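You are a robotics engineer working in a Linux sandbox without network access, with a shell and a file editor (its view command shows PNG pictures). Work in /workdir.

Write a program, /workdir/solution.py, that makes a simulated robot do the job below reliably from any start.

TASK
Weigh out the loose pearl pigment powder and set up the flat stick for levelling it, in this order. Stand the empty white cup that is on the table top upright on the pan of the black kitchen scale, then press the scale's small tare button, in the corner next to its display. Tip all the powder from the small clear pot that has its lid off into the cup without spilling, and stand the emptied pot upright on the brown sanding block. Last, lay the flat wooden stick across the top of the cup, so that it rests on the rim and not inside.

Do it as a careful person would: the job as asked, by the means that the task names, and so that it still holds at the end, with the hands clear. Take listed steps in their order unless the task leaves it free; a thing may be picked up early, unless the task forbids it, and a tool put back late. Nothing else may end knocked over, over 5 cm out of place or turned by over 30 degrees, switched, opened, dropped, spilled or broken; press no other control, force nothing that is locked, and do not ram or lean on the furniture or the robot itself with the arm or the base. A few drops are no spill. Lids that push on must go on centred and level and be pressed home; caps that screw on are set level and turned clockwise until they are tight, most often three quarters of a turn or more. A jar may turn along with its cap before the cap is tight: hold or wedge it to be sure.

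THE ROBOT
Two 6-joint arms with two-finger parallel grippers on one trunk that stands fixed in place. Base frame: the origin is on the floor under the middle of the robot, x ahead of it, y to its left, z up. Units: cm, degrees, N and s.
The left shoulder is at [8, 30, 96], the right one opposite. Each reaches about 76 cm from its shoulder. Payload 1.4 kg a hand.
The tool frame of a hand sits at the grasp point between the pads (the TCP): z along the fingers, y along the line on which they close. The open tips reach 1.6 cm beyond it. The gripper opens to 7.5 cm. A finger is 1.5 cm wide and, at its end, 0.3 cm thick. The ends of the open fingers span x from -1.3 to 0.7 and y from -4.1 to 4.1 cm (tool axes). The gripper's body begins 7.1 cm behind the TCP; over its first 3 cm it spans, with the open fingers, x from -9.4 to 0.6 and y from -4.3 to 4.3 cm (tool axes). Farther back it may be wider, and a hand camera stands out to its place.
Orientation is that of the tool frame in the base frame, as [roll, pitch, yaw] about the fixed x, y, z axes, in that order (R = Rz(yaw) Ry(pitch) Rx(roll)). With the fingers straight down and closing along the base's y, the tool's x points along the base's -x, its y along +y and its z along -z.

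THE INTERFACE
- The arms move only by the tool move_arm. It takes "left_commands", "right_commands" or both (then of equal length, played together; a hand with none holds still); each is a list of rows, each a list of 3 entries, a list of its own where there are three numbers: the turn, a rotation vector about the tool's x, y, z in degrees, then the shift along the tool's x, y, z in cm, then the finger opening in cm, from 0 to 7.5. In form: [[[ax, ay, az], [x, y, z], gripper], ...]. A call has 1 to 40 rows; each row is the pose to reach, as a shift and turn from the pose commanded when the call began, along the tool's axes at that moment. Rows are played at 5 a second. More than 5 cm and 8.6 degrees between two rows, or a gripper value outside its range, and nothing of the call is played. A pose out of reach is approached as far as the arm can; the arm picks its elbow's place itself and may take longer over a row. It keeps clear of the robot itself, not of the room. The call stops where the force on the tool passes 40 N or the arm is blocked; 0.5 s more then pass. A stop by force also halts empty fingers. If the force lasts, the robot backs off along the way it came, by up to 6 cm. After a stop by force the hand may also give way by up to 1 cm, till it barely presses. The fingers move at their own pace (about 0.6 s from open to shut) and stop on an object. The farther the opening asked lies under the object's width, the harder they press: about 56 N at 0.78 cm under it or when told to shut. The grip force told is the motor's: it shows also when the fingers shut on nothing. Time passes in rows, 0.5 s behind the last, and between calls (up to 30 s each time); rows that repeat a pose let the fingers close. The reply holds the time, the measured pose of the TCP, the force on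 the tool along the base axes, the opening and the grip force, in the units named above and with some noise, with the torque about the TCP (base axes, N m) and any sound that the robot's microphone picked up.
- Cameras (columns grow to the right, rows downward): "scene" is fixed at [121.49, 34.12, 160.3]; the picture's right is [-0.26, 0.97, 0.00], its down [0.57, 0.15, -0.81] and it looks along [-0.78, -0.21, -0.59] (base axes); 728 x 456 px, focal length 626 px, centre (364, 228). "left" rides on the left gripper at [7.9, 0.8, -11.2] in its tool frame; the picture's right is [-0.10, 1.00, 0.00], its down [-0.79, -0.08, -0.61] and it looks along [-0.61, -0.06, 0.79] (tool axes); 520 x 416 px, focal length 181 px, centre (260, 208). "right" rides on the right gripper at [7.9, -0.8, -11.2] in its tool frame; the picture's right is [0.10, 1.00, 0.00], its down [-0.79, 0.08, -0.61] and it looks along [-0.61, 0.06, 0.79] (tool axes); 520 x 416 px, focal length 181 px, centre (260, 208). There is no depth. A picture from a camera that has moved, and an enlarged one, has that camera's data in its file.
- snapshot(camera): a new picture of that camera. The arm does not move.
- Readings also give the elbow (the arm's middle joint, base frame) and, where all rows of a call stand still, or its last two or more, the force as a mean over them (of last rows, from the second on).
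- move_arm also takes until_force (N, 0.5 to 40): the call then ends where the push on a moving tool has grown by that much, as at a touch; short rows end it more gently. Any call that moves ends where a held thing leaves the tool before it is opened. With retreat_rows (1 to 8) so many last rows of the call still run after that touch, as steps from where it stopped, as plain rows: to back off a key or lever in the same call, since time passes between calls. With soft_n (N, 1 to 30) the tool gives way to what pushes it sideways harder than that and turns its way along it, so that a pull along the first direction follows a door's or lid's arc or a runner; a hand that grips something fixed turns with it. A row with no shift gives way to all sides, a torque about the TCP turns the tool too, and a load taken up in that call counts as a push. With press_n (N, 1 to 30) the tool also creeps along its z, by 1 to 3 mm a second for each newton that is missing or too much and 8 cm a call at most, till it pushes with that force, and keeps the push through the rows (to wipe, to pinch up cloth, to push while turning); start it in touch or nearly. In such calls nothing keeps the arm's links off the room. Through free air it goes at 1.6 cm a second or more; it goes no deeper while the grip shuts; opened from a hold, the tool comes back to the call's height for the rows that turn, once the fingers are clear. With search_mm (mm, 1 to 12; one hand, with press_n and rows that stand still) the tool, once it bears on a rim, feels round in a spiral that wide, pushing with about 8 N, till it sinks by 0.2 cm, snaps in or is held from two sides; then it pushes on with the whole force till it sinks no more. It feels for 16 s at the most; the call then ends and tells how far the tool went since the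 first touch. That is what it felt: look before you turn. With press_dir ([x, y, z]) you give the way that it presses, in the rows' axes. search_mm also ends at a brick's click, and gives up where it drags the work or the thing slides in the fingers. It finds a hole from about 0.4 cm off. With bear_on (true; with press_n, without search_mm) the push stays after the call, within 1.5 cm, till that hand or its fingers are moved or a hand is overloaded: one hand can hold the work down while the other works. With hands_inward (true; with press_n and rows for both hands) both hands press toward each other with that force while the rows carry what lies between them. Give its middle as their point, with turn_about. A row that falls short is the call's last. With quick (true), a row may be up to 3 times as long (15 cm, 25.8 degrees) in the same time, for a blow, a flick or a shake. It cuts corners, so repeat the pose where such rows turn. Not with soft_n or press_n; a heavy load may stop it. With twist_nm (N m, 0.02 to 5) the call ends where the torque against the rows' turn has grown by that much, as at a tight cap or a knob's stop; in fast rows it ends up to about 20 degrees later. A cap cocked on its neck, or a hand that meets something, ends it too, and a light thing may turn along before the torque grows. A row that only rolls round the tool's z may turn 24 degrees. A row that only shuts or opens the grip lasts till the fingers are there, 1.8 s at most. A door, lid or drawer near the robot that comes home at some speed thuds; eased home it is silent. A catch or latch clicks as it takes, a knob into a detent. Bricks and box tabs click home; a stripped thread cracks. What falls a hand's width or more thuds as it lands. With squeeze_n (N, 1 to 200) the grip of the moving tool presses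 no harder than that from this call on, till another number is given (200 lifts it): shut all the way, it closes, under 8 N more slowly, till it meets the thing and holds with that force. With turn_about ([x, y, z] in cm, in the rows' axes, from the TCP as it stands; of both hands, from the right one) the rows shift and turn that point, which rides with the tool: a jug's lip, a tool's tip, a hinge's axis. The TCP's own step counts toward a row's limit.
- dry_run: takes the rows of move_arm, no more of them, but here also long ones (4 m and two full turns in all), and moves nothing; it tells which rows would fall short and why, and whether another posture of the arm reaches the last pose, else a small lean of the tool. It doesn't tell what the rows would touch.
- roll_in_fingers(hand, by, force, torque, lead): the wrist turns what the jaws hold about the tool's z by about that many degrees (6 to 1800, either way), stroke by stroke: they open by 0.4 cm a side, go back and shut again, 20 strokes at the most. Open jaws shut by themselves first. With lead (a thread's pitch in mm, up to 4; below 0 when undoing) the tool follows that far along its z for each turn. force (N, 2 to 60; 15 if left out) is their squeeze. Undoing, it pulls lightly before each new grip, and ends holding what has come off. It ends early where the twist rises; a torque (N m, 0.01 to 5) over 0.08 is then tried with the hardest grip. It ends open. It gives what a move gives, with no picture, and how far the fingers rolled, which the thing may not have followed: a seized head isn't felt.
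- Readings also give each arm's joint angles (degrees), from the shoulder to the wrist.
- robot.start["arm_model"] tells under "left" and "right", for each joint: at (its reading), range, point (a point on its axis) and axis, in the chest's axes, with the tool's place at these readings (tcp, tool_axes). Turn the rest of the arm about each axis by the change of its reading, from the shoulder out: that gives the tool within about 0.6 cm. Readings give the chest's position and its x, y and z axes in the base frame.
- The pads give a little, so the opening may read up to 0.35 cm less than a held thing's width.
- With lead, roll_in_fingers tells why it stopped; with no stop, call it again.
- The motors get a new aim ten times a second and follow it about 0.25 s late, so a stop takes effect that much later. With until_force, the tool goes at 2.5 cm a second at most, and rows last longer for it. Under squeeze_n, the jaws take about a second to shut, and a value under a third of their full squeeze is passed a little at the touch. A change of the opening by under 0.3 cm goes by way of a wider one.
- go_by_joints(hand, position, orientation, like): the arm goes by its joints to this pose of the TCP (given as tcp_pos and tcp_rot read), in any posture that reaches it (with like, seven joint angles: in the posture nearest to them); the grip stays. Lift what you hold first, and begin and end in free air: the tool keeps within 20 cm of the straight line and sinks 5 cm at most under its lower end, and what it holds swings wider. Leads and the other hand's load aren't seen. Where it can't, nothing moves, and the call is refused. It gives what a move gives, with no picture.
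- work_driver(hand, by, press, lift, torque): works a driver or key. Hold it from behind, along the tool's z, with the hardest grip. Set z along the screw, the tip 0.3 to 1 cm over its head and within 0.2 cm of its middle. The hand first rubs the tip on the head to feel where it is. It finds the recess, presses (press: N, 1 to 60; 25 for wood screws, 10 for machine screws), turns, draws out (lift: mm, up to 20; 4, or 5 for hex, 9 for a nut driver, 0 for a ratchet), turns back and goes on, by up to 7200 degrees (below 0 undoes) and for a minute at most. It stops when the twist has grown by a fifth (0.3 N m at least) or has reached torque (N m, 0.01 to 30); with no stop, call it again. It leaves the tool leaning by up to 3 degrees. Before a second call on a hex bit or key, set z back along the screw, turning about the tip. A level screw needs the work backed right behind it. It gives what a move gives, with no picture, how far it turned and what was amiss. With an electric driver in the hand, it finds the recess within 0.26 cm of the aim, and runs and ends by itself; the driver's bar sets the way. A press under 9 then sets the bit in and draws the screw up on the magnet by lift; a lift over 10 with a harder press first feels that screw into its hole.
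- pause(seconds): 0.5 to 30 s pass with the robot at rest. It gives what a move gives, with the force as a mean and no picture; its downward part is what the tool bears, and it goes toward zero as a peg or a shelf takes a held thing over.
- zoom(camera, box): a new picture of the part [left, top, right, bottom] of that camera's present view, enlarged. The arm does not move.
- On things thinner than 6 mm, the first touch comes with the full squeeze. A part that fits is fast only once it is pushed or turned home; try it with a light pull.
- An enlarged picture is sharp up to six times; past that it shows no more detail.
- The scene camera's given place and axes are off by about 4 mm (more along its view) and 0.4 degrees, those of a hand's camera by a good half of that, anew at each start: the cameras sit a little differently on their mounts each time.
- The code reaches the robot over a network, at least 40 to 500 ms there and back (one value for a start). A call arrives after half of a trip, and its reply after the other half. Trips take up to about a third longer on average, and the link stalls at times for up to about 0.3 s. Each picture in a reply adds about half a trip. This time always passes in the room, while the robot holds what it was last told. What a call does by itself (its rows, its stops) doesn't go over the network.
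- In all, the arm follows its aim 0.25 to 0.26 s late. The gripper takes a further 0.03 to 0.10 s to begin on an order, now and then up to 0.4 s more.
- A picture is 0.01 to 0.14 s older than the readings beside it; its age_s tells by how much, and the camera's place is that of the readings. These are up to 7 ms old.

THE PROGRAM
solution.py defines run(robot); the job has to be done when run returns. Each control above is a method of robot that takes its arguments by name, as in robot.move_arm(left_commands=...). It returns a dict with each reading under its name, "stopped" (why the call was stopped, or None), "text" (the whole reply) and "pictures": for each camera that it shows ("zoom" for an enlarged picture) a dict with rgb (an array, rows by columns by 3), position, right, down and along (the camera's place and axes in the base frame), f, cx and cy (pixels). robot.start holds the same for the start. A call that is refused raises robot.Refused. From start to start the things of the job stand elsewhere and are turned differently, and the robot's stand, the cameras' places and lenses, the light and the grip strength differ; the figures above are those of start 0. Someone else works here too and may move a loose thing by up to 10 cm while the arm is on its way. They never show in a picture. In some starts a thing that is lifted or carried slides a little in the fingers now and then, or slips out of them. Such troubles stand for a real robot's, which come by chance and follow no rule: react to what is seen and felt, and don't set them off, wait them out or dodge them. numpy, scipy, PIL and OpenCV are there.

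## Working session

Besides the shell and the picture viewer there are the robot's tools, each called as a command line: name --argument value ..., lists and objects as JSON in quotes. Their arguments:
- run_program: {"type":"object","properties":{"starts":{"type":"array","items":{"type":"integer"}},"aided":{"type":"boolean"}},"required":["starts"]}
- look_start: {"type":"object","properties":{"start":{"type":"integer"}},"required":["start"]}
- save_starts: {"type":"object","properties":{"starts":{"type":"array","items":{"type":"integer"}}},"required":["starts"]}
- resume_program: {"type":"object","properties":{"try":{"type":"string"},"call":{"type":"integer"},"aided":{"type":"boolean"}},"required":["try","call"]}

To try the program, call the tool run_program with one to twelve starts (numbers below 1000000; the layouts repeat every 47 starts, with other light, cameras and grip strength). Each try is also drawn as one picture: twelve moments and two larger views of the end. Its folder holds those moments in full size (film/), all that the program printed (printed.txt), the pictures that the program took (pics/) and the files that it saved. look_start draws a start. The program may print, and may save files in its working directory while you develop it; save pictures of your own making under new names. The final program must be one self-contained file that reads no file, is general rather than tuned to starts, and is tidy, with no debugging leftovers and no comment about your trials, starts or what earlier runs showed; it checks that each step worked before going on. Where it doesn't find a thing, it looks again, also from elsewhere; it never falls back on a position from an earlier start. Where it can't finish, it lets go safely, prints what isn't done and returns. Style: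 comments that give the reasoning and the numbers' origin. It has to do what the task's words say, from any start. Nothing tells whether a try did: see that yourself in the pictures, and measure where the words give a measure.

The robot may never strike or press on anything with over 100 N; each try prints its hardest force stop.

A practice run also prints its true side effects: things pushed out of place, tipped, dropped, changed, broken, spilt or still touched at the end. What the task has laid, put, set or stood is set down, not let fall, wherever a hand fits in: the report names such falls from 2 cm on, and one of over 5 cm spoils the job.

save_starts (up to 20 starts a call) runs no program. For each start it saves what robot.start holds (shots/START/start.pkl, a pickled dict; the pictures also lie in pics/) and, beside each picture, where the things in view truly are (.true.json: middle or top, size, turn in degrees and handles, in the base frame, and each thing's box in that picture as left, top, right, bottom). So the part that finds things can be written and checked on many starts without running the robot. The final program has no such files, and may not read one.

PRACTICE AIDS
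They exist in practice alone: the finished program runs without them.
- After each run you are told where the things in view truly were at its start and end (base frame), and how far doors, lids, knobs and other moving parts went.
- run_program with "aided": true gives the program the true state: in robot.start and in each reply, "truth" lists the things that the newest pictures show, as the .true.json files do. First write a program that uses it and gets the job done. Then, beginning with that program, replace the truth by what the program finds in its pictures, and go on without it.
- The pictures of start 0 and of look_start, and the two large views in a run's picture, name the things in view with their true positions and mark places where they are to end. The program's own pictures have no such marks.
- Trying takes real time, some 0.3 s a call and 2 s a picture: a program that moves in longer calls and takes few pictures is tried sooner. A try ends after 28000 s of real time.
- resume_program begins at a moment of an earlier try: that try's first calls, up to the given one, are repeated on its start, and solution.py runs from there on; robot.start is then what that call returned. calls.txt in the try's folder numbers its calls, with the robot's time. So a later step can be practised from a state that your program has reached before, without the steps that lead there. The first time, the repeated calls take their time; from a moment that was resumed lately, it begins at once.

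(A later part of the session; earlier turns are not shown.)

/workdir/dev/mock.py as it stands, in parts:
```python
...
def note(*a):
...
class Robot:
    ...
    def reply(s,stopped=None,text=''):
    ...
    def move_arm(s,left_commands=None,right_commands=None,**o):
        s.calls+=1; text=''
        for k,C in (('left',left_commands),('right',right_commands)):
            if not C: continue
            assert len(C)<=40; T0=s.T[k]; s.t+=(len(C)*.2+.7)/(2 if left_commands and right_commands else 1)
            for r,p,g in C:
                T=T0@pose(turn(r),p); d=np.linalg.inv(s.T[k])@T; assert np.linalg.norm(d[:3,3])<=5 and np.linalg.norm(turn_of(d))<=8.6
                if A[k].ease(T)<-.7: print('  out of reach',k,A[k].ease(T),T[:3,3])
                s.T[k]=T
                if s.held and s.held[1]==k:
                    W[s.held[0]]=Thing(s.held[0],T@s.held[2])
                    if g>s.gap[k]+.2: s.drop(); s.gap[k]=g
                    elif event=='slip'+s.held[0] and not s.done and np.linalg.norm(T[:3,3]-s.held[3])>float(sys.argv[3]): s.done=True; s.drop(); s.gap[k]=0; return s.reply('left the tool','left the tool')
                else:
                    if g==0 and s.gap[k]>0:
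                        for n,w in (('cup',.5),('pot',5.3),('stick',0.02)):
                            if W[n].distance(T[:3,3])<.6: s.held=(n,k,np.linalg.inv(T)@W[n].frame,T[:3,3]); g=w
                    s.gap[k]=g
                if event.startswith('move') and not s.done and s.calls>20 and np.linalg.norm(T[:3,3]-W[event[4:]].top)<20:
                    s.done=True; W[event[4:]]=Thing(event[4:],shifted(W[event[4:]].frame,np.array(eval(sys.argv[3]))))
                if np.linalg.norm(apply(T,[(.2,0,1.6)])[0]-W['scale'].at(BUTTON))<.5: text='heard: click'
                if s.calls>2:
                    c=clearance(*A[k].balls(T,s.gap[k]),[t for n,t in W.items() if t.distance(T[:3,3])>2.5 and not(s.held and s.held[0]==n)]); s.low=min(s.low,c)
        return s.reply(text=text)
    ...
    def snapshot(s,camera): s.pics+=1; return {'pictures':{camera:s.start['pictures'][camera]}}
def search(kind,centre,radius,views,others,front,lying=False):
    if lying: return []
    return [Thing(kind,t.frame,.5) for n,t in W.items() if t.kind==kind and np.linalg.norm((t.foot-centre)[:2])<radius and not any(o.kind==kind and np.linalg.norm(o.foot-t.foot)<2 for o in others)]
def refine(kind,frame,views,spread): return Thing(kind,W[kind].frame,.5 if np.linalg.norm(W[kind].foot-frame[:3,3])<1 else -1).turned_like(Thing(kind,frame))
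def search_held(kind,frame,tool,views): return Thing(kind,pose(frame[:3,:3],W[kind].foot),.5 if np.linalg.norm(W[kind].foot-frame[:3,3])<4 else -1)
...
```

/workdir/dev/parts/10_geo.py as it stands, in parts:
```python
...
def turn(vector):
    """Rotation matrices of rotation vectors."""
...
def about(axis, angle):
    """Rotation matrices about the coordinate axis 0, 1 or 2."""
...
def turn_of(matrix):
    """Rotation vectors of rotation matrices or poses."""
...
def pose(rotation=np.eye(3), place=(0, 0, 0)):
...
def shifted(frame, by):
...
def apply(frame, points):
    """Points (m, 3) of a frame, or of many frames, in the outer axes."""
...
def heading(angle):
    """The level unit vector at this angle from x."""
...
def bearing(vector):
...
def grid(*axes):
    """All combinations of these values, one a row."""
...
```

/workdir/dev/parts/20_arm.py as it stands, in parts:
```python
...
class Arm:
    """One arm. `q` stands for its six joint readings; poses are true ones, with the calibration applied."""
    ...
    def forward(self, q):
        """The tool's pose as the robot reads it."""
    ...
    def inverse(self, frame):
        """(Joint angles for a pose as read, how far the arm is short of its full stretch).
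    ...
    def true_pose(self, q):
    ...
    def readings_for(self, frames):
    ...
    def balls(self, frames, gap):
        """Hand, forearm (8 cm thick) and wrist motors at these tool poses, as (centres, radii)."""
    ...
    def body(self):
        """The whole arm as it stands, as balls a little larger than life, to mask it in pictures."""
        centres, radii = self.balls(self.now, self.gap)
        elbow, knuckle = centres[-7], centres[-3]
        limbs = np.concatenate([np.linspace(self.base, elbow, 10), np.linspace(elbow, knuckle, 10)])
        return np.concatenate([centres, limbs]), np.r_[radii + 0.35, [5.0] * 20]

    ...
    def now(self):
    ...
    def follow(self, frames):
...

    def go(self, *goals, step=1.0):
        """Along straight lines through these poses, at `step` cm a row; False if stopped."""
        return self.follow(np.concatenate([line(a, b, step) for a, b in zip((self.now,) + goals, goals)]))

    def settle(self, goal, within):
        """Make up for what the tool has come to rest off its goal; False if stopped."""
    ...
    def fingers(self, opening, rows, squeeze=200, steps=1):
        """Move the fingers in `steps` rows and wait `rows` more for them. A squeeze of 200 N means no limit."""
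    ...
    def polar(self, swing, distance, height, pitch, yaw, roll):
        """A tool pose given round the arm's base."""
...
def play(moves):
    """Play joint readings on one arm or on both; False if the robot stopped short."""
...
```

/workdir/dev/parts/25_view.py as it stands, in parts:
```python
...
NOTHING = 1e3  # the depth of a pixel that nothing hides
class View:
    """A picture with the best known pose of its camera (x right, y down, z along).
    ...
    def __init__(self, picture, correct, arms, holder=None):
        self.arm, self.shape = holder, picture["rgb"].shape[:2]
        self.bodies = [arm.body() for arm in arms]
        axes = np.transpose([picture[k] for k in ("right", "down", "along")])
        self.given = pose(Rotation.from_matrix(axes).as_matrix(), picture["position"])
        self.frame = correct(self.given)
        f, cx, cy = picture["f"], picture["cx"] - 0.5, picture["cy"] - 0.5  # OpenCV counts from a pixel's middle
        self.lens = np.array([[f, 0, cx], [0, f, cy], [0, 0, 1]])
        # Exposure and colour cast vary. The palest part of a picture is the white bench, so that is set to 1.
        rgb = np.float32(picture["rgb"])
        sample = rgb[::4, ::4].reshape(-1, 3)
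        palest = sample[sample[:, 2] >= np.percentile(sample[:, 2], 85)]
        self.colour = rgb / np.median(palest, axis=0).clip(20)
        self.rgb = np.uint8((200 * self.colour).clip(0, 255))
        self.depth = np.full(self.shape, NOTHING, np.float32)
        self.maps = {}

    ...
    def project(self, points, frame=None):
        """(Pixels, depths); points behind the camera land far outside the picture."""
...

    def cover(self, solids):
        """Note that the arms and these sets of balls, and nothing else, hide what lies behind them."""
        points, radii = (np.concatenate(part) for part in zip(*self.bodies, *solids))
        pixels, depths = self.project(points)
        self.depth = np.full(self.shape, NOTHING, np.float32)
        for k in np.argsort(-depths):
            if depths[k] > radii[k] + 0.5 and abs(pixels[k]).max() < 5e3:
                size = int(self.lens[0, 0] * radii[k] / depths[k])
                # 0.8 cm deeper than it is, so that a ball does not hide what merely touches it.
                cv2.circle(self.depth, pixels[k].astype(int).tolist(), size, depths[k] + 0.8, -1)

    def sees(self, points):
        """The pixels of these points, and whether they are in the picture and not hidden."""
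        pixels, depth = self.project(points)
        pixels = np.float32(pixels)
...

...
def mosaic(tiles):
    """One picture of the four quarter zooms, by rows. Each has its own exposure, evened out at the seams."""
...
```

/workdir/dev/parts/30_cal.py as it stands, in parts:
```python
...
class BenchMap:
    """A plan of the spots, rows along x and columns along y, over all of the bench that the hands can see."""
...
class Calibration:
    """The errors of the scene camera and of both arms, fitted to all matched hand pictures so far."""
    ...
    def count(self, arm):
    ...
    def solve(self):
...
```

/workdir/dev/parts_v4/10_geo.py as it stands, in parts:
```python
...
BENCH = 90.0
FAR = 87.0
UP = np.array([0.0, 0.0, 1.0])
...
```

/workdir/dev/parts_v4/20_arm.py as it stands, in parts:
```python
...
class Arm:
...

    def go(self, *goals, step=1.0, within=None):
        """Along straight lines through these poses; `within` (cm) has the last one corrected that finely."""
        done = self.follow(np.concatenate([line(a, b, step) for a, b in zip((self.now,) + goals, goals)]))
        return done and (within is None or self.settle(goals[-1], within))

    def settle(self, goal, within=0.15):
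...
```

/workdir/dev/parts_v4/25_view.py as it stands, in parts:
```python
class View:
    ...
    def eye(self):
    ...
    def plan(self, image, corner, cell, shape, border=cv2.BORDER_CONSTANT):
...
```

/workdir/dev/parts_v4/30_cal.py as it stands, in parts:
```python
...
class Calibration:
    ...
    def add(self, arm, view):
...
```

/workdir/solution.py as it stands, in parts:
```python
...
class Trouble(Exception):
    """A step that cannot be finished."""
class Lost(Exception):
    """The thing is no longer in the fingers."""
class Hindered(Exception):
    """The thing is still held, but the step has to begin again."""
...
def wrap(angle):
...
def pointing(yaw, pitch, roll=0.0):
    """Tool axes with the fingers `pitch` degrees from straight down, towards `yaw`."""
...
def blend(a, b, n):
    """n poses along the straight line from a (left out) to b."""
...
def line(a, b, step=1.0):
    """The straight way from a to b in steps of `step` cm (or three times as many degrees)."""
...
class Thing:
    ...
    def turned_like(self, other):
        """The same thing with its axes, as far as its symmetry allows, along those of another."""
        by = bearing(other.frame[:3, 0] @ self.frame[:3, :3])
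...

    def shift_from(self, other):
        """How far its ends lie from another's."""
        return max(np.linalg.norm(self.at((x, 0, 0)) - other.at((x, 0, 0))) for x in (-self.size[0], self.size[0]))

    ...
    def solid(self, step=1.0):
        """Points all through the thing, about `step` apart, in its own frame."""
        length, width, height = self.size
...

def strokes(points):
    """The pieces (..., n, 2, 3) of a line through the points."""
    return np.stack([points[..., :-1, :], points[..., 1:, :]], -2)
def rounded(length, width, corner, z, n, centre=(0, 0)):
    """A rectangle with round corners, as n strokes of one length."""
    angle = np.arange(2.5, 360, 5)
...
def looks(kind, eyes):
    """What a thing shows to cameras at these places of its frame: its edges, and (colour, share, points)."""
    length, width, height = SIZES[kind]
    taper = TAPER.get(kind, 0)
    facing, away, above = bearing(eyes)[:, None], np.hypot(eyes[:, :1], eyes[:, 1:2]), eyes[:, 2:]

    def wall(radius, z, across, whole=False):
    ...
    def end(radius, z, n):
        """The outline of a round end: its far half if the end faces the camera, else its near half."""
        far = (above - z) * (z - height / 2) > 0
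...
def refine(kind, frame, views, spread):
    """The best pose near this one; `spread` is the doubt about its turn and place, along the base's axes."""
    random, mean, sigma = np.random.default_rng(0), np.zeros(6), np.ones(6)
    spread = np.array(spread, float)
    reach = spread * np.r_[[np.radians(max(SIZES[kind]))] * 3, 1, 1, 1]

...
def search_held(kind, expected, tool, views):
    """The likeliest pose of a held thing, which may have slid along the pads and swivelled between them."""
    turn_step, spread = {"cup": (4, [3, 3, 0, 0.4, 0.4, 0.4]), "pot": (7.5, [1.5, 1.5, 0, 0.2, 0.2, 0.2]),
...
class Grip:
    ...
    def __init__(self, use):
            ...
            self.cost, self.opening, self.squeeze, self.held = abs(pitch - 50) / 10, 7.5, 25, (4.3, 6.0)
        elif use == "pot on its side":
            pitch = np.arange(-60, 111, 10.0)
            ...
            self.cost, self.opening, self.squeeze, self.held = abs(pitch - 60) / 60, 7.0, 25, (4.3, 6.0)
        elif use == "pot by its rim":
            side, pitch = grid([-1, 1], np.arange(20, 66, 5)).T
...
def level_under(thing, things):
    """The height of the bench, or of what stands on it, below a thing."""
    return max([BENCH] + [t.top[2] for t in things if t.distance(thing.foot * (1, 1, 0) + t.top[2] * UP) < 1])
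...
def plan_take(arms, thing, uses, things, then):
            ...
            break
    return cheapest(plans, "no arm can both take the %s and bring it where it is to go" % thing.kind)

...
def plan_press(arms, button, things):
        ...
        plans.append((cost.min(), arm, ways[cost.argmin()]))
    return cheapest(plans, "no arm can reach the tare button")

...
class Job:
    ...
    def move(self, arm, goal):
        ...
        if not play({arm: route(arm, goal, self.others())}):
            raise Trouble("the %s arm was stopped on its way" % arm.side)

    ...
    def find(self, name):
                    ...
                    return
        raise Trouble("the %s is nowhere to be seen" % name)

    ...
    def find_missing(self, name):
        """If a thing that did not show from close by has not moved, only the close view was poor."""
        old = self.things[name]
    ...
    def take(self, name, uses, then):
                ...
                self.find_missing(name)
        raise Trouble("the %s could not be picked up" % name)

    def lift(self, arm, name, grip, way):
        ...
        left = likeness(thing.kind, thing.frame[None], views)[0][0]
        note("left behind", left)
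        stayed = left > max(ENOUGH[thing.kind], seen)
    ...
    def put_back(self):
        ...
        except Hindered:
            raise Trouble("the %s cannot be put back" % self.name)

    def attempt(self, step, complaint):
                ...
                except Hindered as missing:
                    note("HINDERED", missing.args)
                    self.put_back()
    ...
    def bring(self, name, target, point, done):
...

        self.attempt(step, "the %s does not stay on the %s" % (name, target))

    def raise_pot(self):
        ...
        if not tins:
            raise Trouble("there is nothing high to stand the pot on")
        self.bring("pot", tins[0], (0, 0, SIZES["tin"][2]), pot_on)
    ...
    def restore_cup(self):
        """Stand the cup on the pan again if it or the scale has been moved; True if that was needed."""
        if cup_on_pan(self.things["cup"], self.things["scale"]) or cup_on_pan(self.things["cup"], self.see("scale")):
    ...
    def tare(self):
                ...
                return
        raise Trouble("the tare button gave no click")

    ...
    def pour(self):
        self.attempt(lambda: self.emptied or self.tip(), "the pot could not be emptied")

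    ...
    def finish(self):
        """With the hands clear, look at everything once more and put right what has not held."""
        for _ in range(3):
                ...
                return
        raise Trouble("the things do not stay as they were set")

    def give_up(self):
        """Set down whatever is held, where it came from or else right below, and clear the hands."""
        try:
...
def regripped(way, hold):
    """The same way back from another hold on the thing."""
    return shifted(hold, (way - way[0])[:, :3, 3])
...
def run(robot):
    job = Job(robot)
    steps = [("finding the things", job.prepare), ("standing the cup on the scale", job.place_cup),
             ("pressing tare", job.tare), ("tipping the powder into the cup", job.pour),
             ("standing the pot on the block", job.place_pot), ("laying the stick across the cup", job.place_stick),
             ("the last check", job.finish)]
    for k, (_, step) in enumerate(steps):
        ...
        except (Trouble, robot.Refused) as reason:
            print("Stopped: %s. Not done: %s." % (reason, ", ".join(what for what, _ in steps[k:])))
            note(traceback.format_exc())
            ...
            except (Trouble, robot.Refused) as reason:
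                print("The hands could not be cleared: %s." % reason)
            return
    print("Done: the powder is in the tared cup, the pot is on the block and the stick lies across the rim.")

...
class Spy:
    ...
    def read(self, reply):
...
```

```bash
cd /workdir && cat > dev/parts/35_things.py <<'E'


# ------------------------------------------------------------------------------------------------------ things

# Half length, half width and height. A thing's own frame sits in the middle of its foot, x along its length.
# The two paint tins carry the pot and the stick; the lid is the pot's and is only to be avoided.
SIZES = {"cup": (4.4, 4.4, 9.5), "pot": (2.8, 2.8, 4.4), "tin": (5.4, 5.4, 11.8), "lid": (2.75, 2.75, 1.1),
         "block": (5.5, 3.1, 3.0), "stick": (10.0, 1.25, 0.2), "scale": (11.0, 8.5, 1.8)}
ROUND = ("cup", "pot", "tin", "lid")
TAPER = {"cup": 0.155}  # cm of radius per cm of height
LYING = 95  # tilt of a fallen pot: its neck is narrower than its foot, so the mouth dips
PAN, BUTTON, DISPLAY = (1.8, 0, 1.8), (-8.6, -5.5, 2.1), (-8.5, 0, 1.8)  # in the scale's frame
RESTS_ON = {"cup": ("scale",), "pot": ("tin", "block", "scale"), "stick": ("tin", "cup", "scale", "block")}

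# Scores of `likeness`. A thing in plain sight gets 0.3 to 0.5, and wrong places get 0 or less. The clear pot
# shows little but its black ring and the glossy scale mirrors the lamps, so less is asked of these two.
ENOUGH = {"cup": 0.22, "pot": 0.03, "tin": 0.2, "lid": 0.25, "block": 0.25, "stick": 0.22, "scale": 0.17}
SURE = 0.2  # asked of any thing at an unexpected place, when only one camera has seen it there
RAISED = 0.12  # one camera cannot tell "on a tin" from "on the bench behind it"; this favours the former


class Thing:
    def __init__(self, kind, frame, score=1.0):
        self.kind, self.frame, self.score = kind, frame, score
        self.size = SIZES[kind]

    def at(self, point):
        return apply(self.frame, [point])[0]

    @property
    def foot(self):
        return self.frame[:3, 3]

    @property
    def top(self):
        return self.at(self.size[2] * UP)

    @property
    def yaw(self):
        return bearing(self.frame[:3, 0])

    @property
    def lies(self):
        return self.frame[2, 2] < 0.5

    def turned_like(self, other):
        """The same thing with its axes, as far as its symmetry allows, along those of another."""
        by = bearing(other.frame[:3, 0] @ self.frame[:3, :3])
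        by = by if self.kind in ROUND else 180 * round(by / 180)
        return Thing(self.kind, self.frame @ pose(about(2, by)), self.score)

    def shift_from(self, other):
        """How far its ends lie from another's."""
        return max(np.linalg.norm(self.at((x, 0, 0)) - other.at((x, 0, 0))) for x in (-self.size[0], self.size[0]))

    def distance(self, points):
        """From these points to its surface; below 0 inside."""
        local = (points - self.foot) @ self.frame[:3, :3]
        length, width, height = self.size
        if self.kind in ROUND:
            taper = TAPER.get(self.kind, 0) * np.clip(height - local[..., 2], 0, height)
            side = np.hypot(local[..., 0], local[..., 1]) - length + taper
        else:
            x, y = abs(local[..., 0]) - length, abs(local[..., 1]) - width
            side = np.hypot(x.clip(0), y.clip(0)) + np.maximum(x, y).clip(max=0)
        rise = abs(local[..., 2] - height / 2) - height / 2
        return np.hypot(side.clip(0), rise.clip(0)) + np.maximum(side, rise).clip(max=0)

    def solid(self, step=1.0):
        """Points all through the thing, about `step` apart, in its own frame."""
        length, width, height = self.size
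        spans = (-length, length), (-width, width), (0, height)
        points = grid(*[np.linspace(a, b, int((b - a) / step) + 2) for a, b in spans])
        return points[self.distance(apply(self.frame, points)) < 0.2 * step]


def strokes(points):
    """The pieces (..., n, 2, 3) of a line through the points."""
    return np.stack([points[..., :-1, :], points[..., 1:, :]], -2)


def rounded(length, width, corner, z, n, centre=(0, 0)):
    """A rectangle with round corners, as n strokes of one length."""
    outward = heading(np.arange(2.5, 360, 5))
    points = corner * outward + np.sign(outward) * (length - corner, width - corner, 0) + (*centre, z)
    points = np.vstack([points, points[:1]])
    way = np.r_[0, np.linalg.norm(np.diff(points, axis=0), axis=1).cumsum()]
    return strokes(np.transpose([np.interp(np.linspace(0, way[-1], n + 1), way, c) for c in points.T]))


def looks(kind, eyes):
    """What a thing shows to cameras at these places of its frame: its edges, and (colour, share, points).

    A share over 0 asks for that colour at the points, one under 0 for its absence. The figures are the radii
    and heights of the things' rims, steps and markings, and the numbers of strokes to draw them with.
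    """
    length, width, height = SIZES[kind]
    taper = TAPER.get(kind, 0)
    facing, away, above = bearing(eyes)[:, None], np.hypot(eyes[:, :1], eyes[:, 1:2]), eyes[:, 2:]

    def wall(radius, z, across, whole=False):
        """Points of a round wall; `across` runs from -1 to 1 between its two outlines, or all round."""
        half = np.degrees(np.arccos(np.clip((radius + taper * (above - z)) / away, -0.9, 0.9)))
        angle = facing + across * np.where(whole, 180, half)
        return np.asarray(radius)[..., None] * heading(angle) + np.asarray(z)[..., None] * UP

    def ring(radius, z, n, whole=False):
        return strokes(wall(radius, z, np.linspace(-1, 1, n + 1), whole))

    def end(radius, z, n):
        """The outline of a round end: its far half if the end faces the camera, else its near half."""
        far = (above - z) * (z - height / 2) > 0
        return strokes(radius * heading(facing + 180 * far + np.linspace(-80, 80, n + 1)) + z * UP)

    def sides(low, high, n):
        radius, z = np.linspace(low, high, n + 1).T
        return np.concatenate([strokes(wall(radius, z, side)) for side in (-1, 1)], 1)

    def circle(radius, z, n):
        return rounded(radius, radius, radius, z, n)[:, 0]

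    def border(by, z, n):
        return rounded(length + by, width + by, width / 2, z, n)[:, 0]

    if kind == "cup":  # white, with a rolled rim and a step in its wall
        across, z = grid(np.linspace(-0.7, 0.7, 5), [2, 4, 6, 8.5]).T
        edges = [ring(4.28, 9.42, 36, above > 9.42), ring(3.8, 6.15, 10), ring(2.85, 0.1, 8),
                 sides((2.9, 0.4), (3.65, 5.8), 5), sides((3.85, 6.4), (4.15, 9.1), 3)]
        paints = [("pale", 0.4, wall(2.8 + taper * z, z, across)),
                  ("pale", 0.3, wall(3.6, 9.0, np.linspace(-1, 1, 16), above > 9.0))]
    elif kind == "pot":  # clear, with a black ring below its neck whose far half shows from 13 degrees above
        whole = above > 3.22 + 0.23 * away
        edges = [ring(2.65, 3.22, 28, whole), end(2.45, 4.4, 12), end(2.6, 0.12, 12),
                 sides((2.78, 0.7), (2.78, 2.4), 3)]
        band = wall(2.65, 3.22, np.linspace(-1, 1, 30), whole)
        paints = [("dark", 0.4, band), ("line", 0.4, band)]
    elif kind == "tin":  # with a yellow band round the top of its label
        edges = [ring(5.3, height, 28, above > height), ring(5.35, 0.2, 14), sides((5.3, 1), (5.3, 11), 7)]
        paints = [("warm", 0.5, wall(5.3, 10.5, np.linspace(-0.8, 0.8, 12))),
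                  ("warm", -0.5, wall(5.3, 5, np.linspace(-0.8, 0.8, 6)))]
    elif kind == "lid":
        edges = [ring(2.7, height, 20, True), ring(2.75, 0, 10)]
        paints = [("dark", 0.5, circle(1.8, height, 8)), ("dark", -0.5, circle(4, 0.5, 12))]
    elif kind == "block":  # its top, and the lower edges of the sides that face the camera
        top = rounded(length, width, 0.3, height, 36)
        outward = np.cross(top[:, 1] - top[:, 0], UP)
        near = (eyes @ outward.T > (top[:, 0] * outward).sum(1))[..., None, None]
        edges = [np.broadcast_to(top, (len(eyes),) + top.shape), top - near * (height - 0.15) * UP]
        paints = [("warm", 0.7, grid(np.linspace(-4.8, 4.8, 5), [-2.4, 0, 2.4], [height])),
                  ("warm", -0.7, border(3.0, 1.5, 16))]
    elif kind == "stick":
        edges = [rounded(length, width, width, 0.1, 60)]
        paints = [("warm", 0.7, grid(np.linspace(-9.2, 9.2, 9), [-0.6, 0.6], [0.1])),
                  ("warm", -0.4, border(0.9, 0.1, 20))]
    else:  # the scale's black top, its pale display and its button
        edges = [rounded(length, width, 2.0, height, 48), rounded(1.22, 3.02, 0.01, height, 24, DISPLAY[:2]),
                 rounded(0.85, 0.85, 0.85, 2.05, 10, BUTTON[:2])]
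        paints = [("dark", 0.6, grid(np.linspace(-10, 10, 5), np.linspace(-7.5, 7.5, 4), [height])),
                  ("dark", -0.6, border(2.5, 0.9, 20)), ("pale", 0.2, DISPLAY + grid([0], [-2.4, 2.4], [0]))]
    return np.concatenate(edges, -3), paints


def likeness(kind, frames, views, coarse=0.1, colours=True):
    """(How well the views show such a thing at each pose, how many whole outlines' worth of it is in sight).

    The score is the mean agreement of its strokes with the pictures' edges, less the shares of the colours
    that are wrong. `coarse` is the misfit, in cm, that still counts as agreement.
    """
    sums, counts = 0, 0
    for view in views:
        eyes = ((view.eye - frames[:, :3, 3])[:, None] @ frames[:, :3, :3])[:, 0]
        distance = np.linalg.norm(eyes, axis=1)
        per_cm = view.lens[0, 0] / np.median(distance)
        edges, paints = looks(kind, eyes)
        ends = apply(frames, edges.reshape(edges.shape[:-3] + (-1, 3)))
        pixels, seen = view.sees((ends[:, 0::2] + ends[:, 1::2]) / 2)
        along = view.project(ends)[0] @ (1, 1j)
        along = (along[:, 1::2] - along[:, 0::2]) ** 2
        blur = 2.0 ** np.clip(round(np.log2(coarse * per_cm)), 0, 3)
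        field = cv2.remap(view.edges(blur), pixels, None, cv2.INTER_LINEAR)
        terms = [((field[..., 0] * along.real + field[..., 1] * along.imag) / (abs(along) + 1e-9), seen)]
        for name, share, points in paints if colours else []:
            pixels, seen = view.sees(apply(frames, points))
            paint = cv2.remap(view.paint(name, per_cm), pixels, None, cv2.INTER_LINEAR)
            terms.append((share * (paint - (share > 0)), seen))
        # A flat top tells nothing from under 9 degrees above it, and counts in full from 17 degrees on.
        weight = 1.0 if kind in ROUND else np.clip((eyes[:, 2] - SIZES[kind][2]) / distance / 0.15 - 1, 0, 1)
        sums = sums + weight * np.array([(value * seen).mean(1) for value, seen in terms])
        counts = counts + weight * np.array([seen.mean(1) for _, seen in terms])
    # A scrap of outline fits anywhere, so the score fades where less than half of one is in sight.
    score = (sums / np.maximum(counts, 0.05)).sum(0) * np.minimum(1, counts[0] / 0.5)
    return score - 0.3 * np.clip(1 - counts[0] / 0.25, 0, 1), counts[0]


def refine(kind, frame, views, spread):
    """The best pose near this one; `spread` is the doubt about its turn and place, along the base's axes.

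    Each round scatters poses about the best eighth of the round before, and looks more sharply as they close in.
    """
    random, mean, sigma = np.random.default_rng(0), np.zeros(6), np.ones(6)
    spread = np.array(spread, float)
    reach = spread * np.r_[[np.radians(max(SIZES[kind]))] * 3, 1, 1, 1]

    def moved(by):
        return pose(turn(by[..., :3]) @ frame[:3, :3], frame[:3, 3] + by[..., 3:])

    for _ in range(9):
        samples = (mean + sigma * random.normal(size=(40 * np.count_nonzero(spread), 6))) * (spread > 0)
        scores = likeness(kind, moved(samples * spread), views, 0.5 * (sigma * reach).max())[0]
        best = samples[np.argsort(0.003 * (samples ** 2).sum(1) - scores)[:len(samples) // 8]]
        mean, sigma = best.mean(0), 0.25 * sigma + 0.75 * best.std(0)
    return Thing(kind, moved(mean * spread), likeness(kind, moved(mean * spread)[None], views)[0][0])


def free_places(kind, feet, others, lying):
    """Of these places on the bench, those with room for such a thing, raised to what it would rest on."""
    for other in sorted(others, key=lambda thing: thing.top[2]):
        outside = other.distance(feet * (1, 1, 0) + (other.top[2] - 0.05) * UP)
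        if other.kind in RESTS_ON.get(kind, ()) and not (lying and other.kind == "tin"):
            feet[outside < 0, 2] = other.top[2]
        if other.kind != "stick" and kind not in RESTS_ON.get(other.kind, ()):
            apart = (feet[:, 2] >= other.top[2]) | (feet[:, 2] + SIZES[kind][2] < other.foot[2])
            feet = feet[apart | (outside > SIZES[kind][1] - 1)]
    return feet


def search(kind, centre, radius, views, others, front, lying=False):
    """The likeliest pose of a thing within `radius` of a place; None if there is no room for it."""
    # Steps of place and turn that move an outline by less than the width of its finest part, and the turns to
    # try: up to a right angle either way, as the scale's display faces the robot and the rest are symmetric.
    step, turn_step, span = {"scale": (1.2, 8, 88), "block": (1.0, 15, 90), "stick": (0.7, 4, 90),
                             "pot": (0.42, 15, 180) if lying else (0.3, 0, 0)}.get(kind, (0.5, 0, 0))
    feet = grid(*[np.arange(-radius, radius + step, step)] * 2, [0])
    feet = feet[np.linalg.norm(feet, axis=1) <= radius] + (*centre[:2], BENCH)
    feet = free_places(kind, feet[(feet[:, 0] > front) & (feet[:, 0] < FAR)], others, lying)
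    if kind == "stick":  # it has many turns to try, so leave out the places that do not look like wood
        sights = [(view.paint("warm", 1), *view.sees(feet[None])) for view in views]
        warm = [seen & (cv2.remap(paint, pixels, None, cv2.INTER_LINEAR) > 0.1) for paint, pixels, seen in sights]
        feet = feet[(np.any(warm, 0) | ~np.any([seen for _, _, seen in sights], 0) & (radius < 20))[0]]
    if not len(feet):
        return None
    stances = pose(about(2, np.arange(-span, span + 1, turn_step or 1)))
    if lying:
        stances = stances @ pose(about(1, LYING), (-SIZES[kind][2] / 2, 0, SIZES[kind][0]))
    batches = np.array_split(feet, len(feet) * len(stances) // 1500 + 1)
    scores = np.concatenate([likeness(kind, shifted(stances, part[:, None]).reshape(-1, 4, 4), views, 0.35 * step)[0]
                             for part in batches]).reshape(len(feet), -1)
    frames, favour = shifted(stances[scores.argmax(1)], feet), RAISED * (feet[:, 2] > BENCH + 8)
    scores, found = scores.max(1) + favour, []
    for _ in range(6):  # the best of the coarse scores need not be the best of the sharp ones
        k = scores.argmax()
        found.append((refine(kind, frames[k], views, [0, 0, turn_step / 2, step / 2, step / 2, 0]), favour[k]))
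        apart = (feet - feet[k]) @ frames[k, :3, :3] / (SIZES[kind][0] / SIZES[kind][1], 1, 1)
        scores[np.linalg.norm(apart, axis=1) < 3 * step] = -np.inf
    return max(found, key=lambda pair: pair[0].score + pair[1])[0]


def search_held(kind, expected, tool, views):
    """The likeliest pose of a held thing, which may have slid along the pads and swivelled between them."""
    # The cup and the stick are pinched at one end and can hang askew; the pot is held across its middle.
    turn_step, spread = {"cup": (4, [3, 3, 0, 0.4, 0.4, 0.4]), "pot": (7.5, [1.5, 1.5, 0, 0.2, 0.2, 0.2]),
                         "stick": (2, [1, 1, 2, 0.5, 0.5, 0.1])}[kind]
    near = refine(kind, expected, views, spread)
    along = np.arange(-3.5, 3.6, 0.5)  # any farther, and it would be out of the pads
    slides = grid(along, [0], along, np.arange(-32, 33, turn_step))
    frames = tool @ pose(about(1, slides[:, 3]), slides[:, :3]) @ np.linalg.inv(tool) @ expected
    between = Thing(kind, np.eye(4)).distance(apply(np.linalg.inv(frames) @ tool, [(0, 0, 0)])[:, 0]) < 1.0
    scores, shown = likeness(kind, frames, views, 0.3)
    scores = scores * np.sqrt(shown) - 0.02 * np.linalg.norm(slides[:, :3], axis=1) - 0.003 * abs(slides[:, 3])
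    best = np.argsort(np.where(between, -scores, np.inf))[:3]
    far = max((refine(kind, frames[k], views, spread) for k in best), key=lambda thing: thing.score)
    # A slide must fit clearly better; all the more for the pot, whose ring the black fingers can mimic.
    return far if far.score > near.score + (0.25 if kind == "pot" else 0.08) else near
E
cat > dev/parts/80_eyes.py <<'E'
E
cat > dev/parts/37_eyes.py <<'E'


class Eyes:
    """Takes the pictures and keeps `things`, the last seen pose of everything on the bench, by name."""

    def __init__(self, robot, arms):
        self.robot, self.arms, self.things = robot, arms, {}
        self.cal = Calibration(arms)
        self.size = np.array(robot.start["pictures"]["scene"]["rgb"].shape[1::-1] * 2)  # width, height, twice

    def others(self, name=None):
        return [thing for key, thing in self.things.items() if key != name]

    def zoom(self, box):
        return self.robot.zoom(camera="scene", box=[float(b) for b in box])["pictures"]["zoom"]

    def scene_view(self, picture):
        return View(picture, lambda given: given @ self.cal.scene, self.arms)

    def whole(self):
        """All of the scene at twice the camera's resolution, which the spots and the pot's ring need."""
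        return self.scene_view(mosaic([self.zoom(self.size * [i, j, i + 1, j + 1] / 2)
                                       for j in (0, 1) for i in (0, 1)]))

    def close_up(self, point, radius):
        whole = self.scene_view(self.robot.start["pictures"]["scene"])
        pixel, depth = whole.project(point)
        half = radius * whole.lens[0, 0] / depth
        pixel = pixel.clip(0, self.size[:2])
        return self.scene_view(self.zoom(np.clip(np.r_[pixel - half, pixel + half], 0, self.size)))

    def hand_view(self, arm, learn=True):
        """With `learn`, the picture also goes into the calibration, once there are three to fit."""
        picture = self.robot.snapshot(camera=arm.side)["pictures"][arm.side]
        unread = np.linalg.inv(arm.forward(arm.q))

        def correct(given):
            return arm.now @ unread @ given @ arm.mount

        view = View(picture, correct, self.arms, arm)
        self.veil([view])
        if learn and self.cal.add(arm, view) and self.cal.count(arm) >= 3:
            self.cal.solve()
            view = View(picture, correct, self.arms, arm)
        return view

    def views(self, point, arm=None, learn=True, radius=16):
        """The hand's picture and the scene round a point. 16 cm take in a thing that was moved by 10."""
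        return ([self.hand_view(arm, learn)] if arm else []) + [self.close_up(point, radius)]

    def veil(self, views, name=None):
        """Mark what the arms, and all things but the named one, hide in these views."""
        solids = [apply(thing.frame, thing.solid()) for thing in self.others(name)]
        for view in views:
            view.cover([(points, np.full(len(points), 0.7)) for points in solids])

    def chart(self, view):
        self.veil([view])
        self.cal.map = BenchMap(view)

    def seek(self, name, views, centre=(55, 0), radius=75, least=0.0, fallen=False):
        """Search these views, by default over all that the arms reach; True if the thing is there."""
        kind, old = name.split()[0], self.things.get(name)
        self.veil(views, name)
        found = [search(kind, centre, radius, views, self.others(name), self.cal.map.front, lying)
                 for lying in ([False, True] if fallen and kind == "pot" else [False])]
        note("seek", name, [(t.foot, round(float(t.score), 2), t.lies) for t in found if t])
        found = [thing for thing in found if thing and thing.score > max(ENOUGH[kind], least)]
        if found:
            best = max(found, key=lambda thing: thing.score - 0.05 * thing.lies)  # it has more ways to fit by luck
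            self.things[name] = best.turned_like(old) if old else best
        return bool(found)

    def fit_near(self, old, views):
        """(The thing fitted near a pose, how much higher than believed the hand must stand for that fit).

        Things stand at known heights, so they show the few millimetres that the calibration leaves open.
        """
        hand, believed, fits = views[0], views[0].frame, []
        spread = [0, 0, 4 if old.lies else 0 if old.kind in ROUND else 1.5, 0.3, 0.3, 0]
        for rise in np.linspace(-0.66, 0.66, 7) if hand.arm else [0.0]:
            hand.frame = shifted(believed, rise * UP)
            fits.append((refine(old.kind, old.frame, views, spread), rise))
        hand.frame = believed
        return max(fits, key=lambda fit: fit[0].score - 0.2 * fit[1] ** 2)

    def look(self, name, views):
        """Look where a thing was, and round it as far as it may have been moved (10 cm, plus 2).

        True: seen; None: its place is hidden; False: gone.
        """
        old, believed = self.things[name], views[0].frame
        self.veil(views, name)
        thing, rise = self.fit_near(old, views)
        far = search(old.kind, old.foot, 12, views, self.others(name), self.cal.map.front, old.lies)
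        if far:
            far, far_rise = self.fit_near(far.turned_like(old), views)
            note("far", name, far.foot, round(float(far.score), 2), "near", round(float(thing.score), 2))
            if far.score > max(min(SURE, ENOUGH[old.kind] + 0.1), thing.score + 0.08):  # clearly the better fit
                thing, rise = far, far_rise
        views[0].frame = shifted(believed, rise * UP)
        # The hand's shadow can spoil the colours, so a good outline will do too; but the pot has too little of one.
        (outline,), (shown,) = likeness(old.kind, thing.frame[None], views, colours=False)
        note("look", name, thing.foot, round(float(thing.score), 2), "outline", round(float(outline), 2), "rise", rise)
        if thing.score < ENOUGH[old.kind] and (outline < 0.3 or old.kind == "pot"):
            views[0].frame = believed
            return None if shown < 0.45 else False
        self.things[name] = thing
        if views[0].arm:
            views[0].arm.rise += rise
        return True

    def in_hand(self, name, expected, tool, views):
        """The pose of a held thing; None if it does not show between the fingers."""
        self.veil(views, name)
        thing = search_held(name, expected, tool, views)
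        note("in hand", name, thing.foot, (np.linalg.inv(expected) @ thing.frame)[:3, 3], turn_of(np.linalg.inv(expected) @ thing.frame), round(float(thing.score), 2))
        return thing if thing.score > ENOUGH[name] else None
E
rm dev/parts/80_eyes.py
```

```text
(no output)
```

```bash
cd /workdir && python3 - <<'E'
def sub(p,*pairs):
    p='dev/parts/'+p; s=open(p).read()
    for a,b in pairs:
        assert s.count(a)==1,(p,a)
        s=s.replace(a,b)
    open(p,'w').write(s)
s=open('dev/parts/25_view.py').read()
old=s[s.index("    def cover(self, solids):"):s.index("    def sees(")]
sub('25_view.py',("        self.bodies = [arm.body() for arm in arms]\n",""),
("        self.depth = np.full(self.shape, NOTHING, np.float32)\n        self.maps","        self.depth = self.arms_depth = self.depth_of(np.concatenate([arm.body() for arm in arms]))\n        self.maps"),
(old,'''    def depth_of(self, balls):
        """For each pixel, the depth from which on these balls (x, y, z, radius) hide things."""
        pixels, depths = self.project(balls[:, :3])
        out = np.full(self.shape, NOTHING, np.float32)
        for k in np.argsort(-depths):
            if depths[k] > balls[k, 3] + 0.5 and abs(pixels[k]).max() < 5e3:
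                size = int(self.lens[0, 0] * balls[k, 3] / depths[k])
                # 0.8 cm deeper than it is, so that a ball does not hide what merely touches it.
                cv2.circle(out, pixels[k].astype(int).tolist(), size, depths[k] + 0.8, -1)
        return out

    def cover(self, things):
        """Mark what the arms and these things hide. Balls of 0.7 cm close the gaps in a grid of 1 cm."""
        points = np.concatenate([np.zeros((0, 3))] + [apply(thing.frame, thing.solid()) for thing in things])
        self.depth = np.minimum(self.arms_depth, self.depth_of(np.c_[points, np.full(len(points), 0.7)]))

'''))
sub('20_arm.py',('as balls a little larger than life, to mask it in pictures."""','as balls (x, y, z, radius) a little larger than life, to mask it."""'),
("        return np.concatenate([centres, limbs]), np.r_[radii + 0.35, [5.0] * 20]","        return np.c_[np.concatenate([centres, limbs]), np.r_[radii + 0.35, [5.0] * 20]]"),
('''    def go(self, *goals, step=1.0):
        """Along straight lines through these poses, at `step` cm a row; False if stopped."""
        return self.follow(np.concatenate([line(a, b, step) for a, b in zip((self.now,) + goals, goals)]))
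''','''    def go(self, *goals, step=1.0, within=None):
        """Along straight lines through these poses at `step` cm a row, to `within` cm of the last if given."""
        done = self.follow(np.concatenate([line(a, b, step) for a, b in zip((self.now,) + goals, goals)]))
        return done and (within is None or self.settle(goals[-1], within))
'''))
sub('37_eyes.py',('''        solids = [apply(thing.frame, thing.solid()) for thing in self.others(name)]
        for view in views:
            view.cover([(points, np.full(len(points), 0.7)) for points in solids])
''','''        for view in views:
            view.cover(self.others(name))
'''))
E
cat > dev/parts/40_plan.py <<'E'


# ---------------------------------------------------------------------------------------------------- planning
# Plans are ranked by a cost, in which 1 is a small drawback, 10 a near miss and infinity a refusal.


def clearance(points, radii, things, weight=1.0):
    """The least distance, for each set of balls, to the things and the bench."""
    least = np.minimum(points[..., 2] - BENCH, FAR - points[..., 0])
    for thing in things:
        least = np.minimum(least, thing.distance(points))
    return ((least - radii) * weight).min(-1)


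def cost_of(arm, ways, gap, things, want=2.0, need=0.4):
    """The cost of each way (..., m, 4, 4) of the tool, by its room in the reach and to the things.

    The calibrated hand is good to about 0.4 cm, so that much room is needed; room beyond `want` is no gain.
    The fingertips have to go near things and are placed by sight, so they get by with under half of it.
    """
    flat = ways.reshape(-1, 4, 4)
    ease, clear = arm.ease(flat), np.full(len(flat), -9.0)
    if (ease > 0).any():
        points, radii = arm.balls(flat[ease > 0], gap)
        clear[ease > 0] = clearance(points, radii, things, weight=np.where(radii < 0.5, 2.2, 1))
    ease, clear = (a.reshape(ways.shape[:-2]).min(-1) for a in (ease, clear))
    cost = 3 * np.clip(1 - ease, 0, 1) ** 2 + 10 * np.clip((want - clear) / (want - need), 0, 1) ** 2
    return np.where((ease > 0.1) & (clear > need), cost, np.inf)


def cheapest(plans, complaint):
    """The best of these (cost, ...) without its cost."""
    plans = [plan for plan in plans if np.isfinite(plan[0])]
    if not plans:
        raise Trouble(complaint)
    best = min(plans, key=lambda plan: plan[0])
    note("plan", best[0], best[1].side, "of", len(plans))
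    return best[1:]


def thinned(arm, joints):
    """Drop the joint steps that move the tool by under 1.5 cm, as each would take a row's time."""
    frames, keep, last = arm.forward(joints), [], arm.forward(arm.q)
    for k, frame in enumerate(frames):
        if len(line(last, frame, 1.5)) > 1 or k == len(frames) - 1:
            keep.append(k)
            last = frame
    return joints[keep]


def route(arm, goal, things):
    """Joint readings that take the empty hand to a pose: directly if that is clear, else by two waypoints.

    A moving arm trails and cuts corners, so it keeps 3.5 cm off things, except where it begins or ends nearer.
    """
    start, end = arm.q, arm.readings_for(goal)
    random = np.random.default_rng(0)
    thirds, t = np.linspace(start, end, 4), np.linspace(0, 1, 13)[1:, None]
    ends = clearance(*arm.balls(arm.true_pose(np.array([start, end])), arm.grip), things)
    options = []
    for spread in (0, 8, 16, 30):  # degrees by which the waypoints may stray
        keys = np.repeat(thirds[None], 120 if spread else 1, 0)
        vias = (keys[:, 1:3] + spread * random.normal(size=(len(keys), 2, 6))).clip(arm.low + 4, arm.high - 4)
        vias[..., 2] = vias[..., 2].clip(min(50, start[2], end[2]))  # no needless stretching of the elbow
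        keys[:, 1:3] = vias
        ways = (keys[:, :-1, None] + t * np.diff(keys, axis=1)[:, :, None]).reshape(len(keys), -1, 6)
        frames = arm.true_pose(ways.reshape(-1, 6))
        clear = clearance(*arm.balls(frames, arm.grip), things).reshape(len(keys), -1)
        apart = cdist(frames[:, :3, 3], [arm.now[:3, 3], goal[:3, 3]])
        wanted = (ends + 0.15 * apart).min(1).clip(max=3.5).reshape(len(keys), -1)
        lack = (wanted - clear).clip(0).max(1)
        cost = 100 * lack + np.linalg.norm(np.diff(keys, axis=1), axis=2).sum(1) / 3
        options += zip(cost, lack, clear.min(1), ways)
        _, lack, least, way = min(options, key=lambda option: option[0])
        if lack < 0.3:
            break
    note("route", arm.side, np.array([lack, least]), ends)
    if least < min(0.8, ends.min() - 0.2):
        raise Trouble("there is no clear way for the %s arm" % arm.side)
    # Ease into the end and wait there, so that the arm is still for the picture that follows.
    return np.vstack([thinned(arm, way[:-2]), way[-3] + np.outer([0.4, 0.7, 0.9, 1, 1, 1], way[-1] - way[-3])])


class Grip:
    """One manner of holding a thing, in its variants.

    `ways` are tool poses in the thing's frame, from the hold back to a stand-off; `cost` ranks them. `opening`
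    is that of the approach, and `held` the span of finger gaps that mean the thing is between the pads. Squeezes
    of 20 and 25 N hold a few grams very firmly and spare the thin plastic.
    """

    def __init__(self, use):
        back = np.array([0, 1.5, 3, 4.5])[:, None]
        if use == "cup":
            # At 8.8 cm it is wider than the hand opens, so its wall is pinched just under the rim, with the
            # fingers rolled to the wall's slope. A steep hand is best, but only a flat one reaches far.
            side, pitch = grid([-1, 1], np.arange(30, 81, 2.5)).T
            places = np.stack([0 * side, 4.1 * side, 9.5 - np.interp(pitch, [45, 70], [1.3, 0.7])], 1)
            holds, away = pose(about(0, -side * 6) @ pointing(0 * pitch, pitch), places), back * (-0.4, 0, 1)
            self.cost, self.opening, self.squeeze, self.held = pitch / 4, 3.0, 20, (0.15, 1.2)
        elif use == "pour":
            # Level and low on the pot: a roll of the wrist then tips it, and the fingers are far from its mouth.
            pitch = np.array([90.0, 82, 75])
            holds = pose(pointing(0 * pitch, pitch), (-0.4, 0, 1.8))
            away = np.array([(0, 0, 0), (-2, 0, 0.5), (-4, 0, 1.5), (-6, 0, 3)])
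            self.cost, self.opening, self.squeeze, self.held = 0 * pitch, 7.5, 25, (4.3, 6.0)
        elif use == "pot":
            # Slanting, since the camera under a level hand would hit the bench beside the low block.
            pitch = np.arange(30, 66, 2.5)
            holds, away = pose(pointing(0 * pitch, pitch), (-0.5, 0, 2.3)), back * (-0.7, 0, 1)
            self.cost, self.opening, self.squeeze, self.held = abs(pitch - 50) / 10, 7.5, 25, (4.3, 6.0)
        elif use == "pot on its side":
            # Across the body of a fallen pot, from any slant that lets the hand stand it up afterwards.
            pitch = np.arange(-60, 111, 10.0)
            axes = pointing(0 * pitch, pitch)
            holds, away = pose(axes, 2.0 * UP - 0.3 * axes[:, :, 2]), -1.2 * back * axes[:, None, :, 2]
            self.cost, self.opening, self.squeeze, self.held = abs(pitch - 60) / 60, 7.0, 25, (4.3, 6.0)
        elif use == "pot by its rim":
            # For a pot that stands too close to something for the open hand: the fingertips pinch its neck.
            side, pitch = grid([-1, 1], np.arange(20, 66, 5)).T
            axes = pointing(0 * pitch, pitch)
            holds = pose(axes, np.outer(side, (0, 2.35, 0)) + (0.2, 0, 3.2) - axes @ (0.7, 0, 1.6))
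            away = back * (-0.4, 0, 1)
            self.cost, self.opening, self.squeeze, self.held = pitch / 10, 2.0, 20, (0.05, 1.2)
        else:
            # The stick, by its flats, near an end: that stands out over the tin, and later over the cup's rim.
            # It is too thin to show in the finger gap, so only the pictures tell whether it is held.
            yaw, roll = grid(np.arange(-90, 91, 15), [-90, 90]).T
            holds = pose(pointing(yaw, 90 + 0 * yaw, roll), (-8.3, 0, 0.3))
            away = np.array([0, -1.5, -3.5, -5.5])[:, None] * heading(yaw)[:, None] + np.outer([0, 0, 0.3, 2], UP)
            self.cost, self.opening, self.squeeze, self.held = abs(yaw) / 90, 3.0, 20, (-1, 0.6)
        self.ways = shifted(holds[:, None], away)

    def holds(self, gap):
        return self.held[0] < gap < self.held[1]


def level_under(thing, things):
    """The height of the bench, or of what stands on it, below a thing."""
    return max([BENCH] + [t.top[2] for t in things if t.distance(thing.foot * (1, 1, 0) + t.top[2] * UP) < 1])


def plan_carry(arm, thing, grip, hold, goal, things):
    """(Cost, tool poses) that lift a held thing and swing it round the arm's base to above `goal`.

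    A low way is preferred, so long as the thing keeps 1.3 cm off the others even if it sags 2.2 cm in the grip.
    """
    plans = [(np.inf, None)]
    a, b = thing.frame @ hold, goal @ hold
    n = int(np.linalg.norm((b - a)[:3, 3]) / 1.5 + np.linalg.norm(turn_of(np.linalg.inv(a) @ b)) / 6) + 2
    for rise in (1.8, 3.5, 5.5, 8, 11, 15):
        level = max(level_under(thing, things), goal[2, 3]) + rise
        tops = [shifted(a, (level - thing.foot[2]) * UP), shifted(b, (level - goal[2, 3]) * UP)]
        swings = [bearing(top[:3, 3] - arm.base) for top in tops]
        if thing.lies:  # it is righted on the way up
            tops[0][:3, :3] = about(2, swings[0] - swings[1]) @ b[:3, :3]
        unswung = [pose(about(2, -swing)) @ shifted(top, -arm.base) for top, swing in zip(tops, swings)]
        over = pose(about(2, np.linspace(*swings, n + 1)[1:]), arm.base) @ blend(*unswung, n)
        way = np.concatenate([line(a, tops[0]), over, line(tops[1], shifted(b, 1.5 * UP))])
        cost = cost_of(arm, way[None], np.mean(grip.held), things)[0]
        if np.isfinite(cost):
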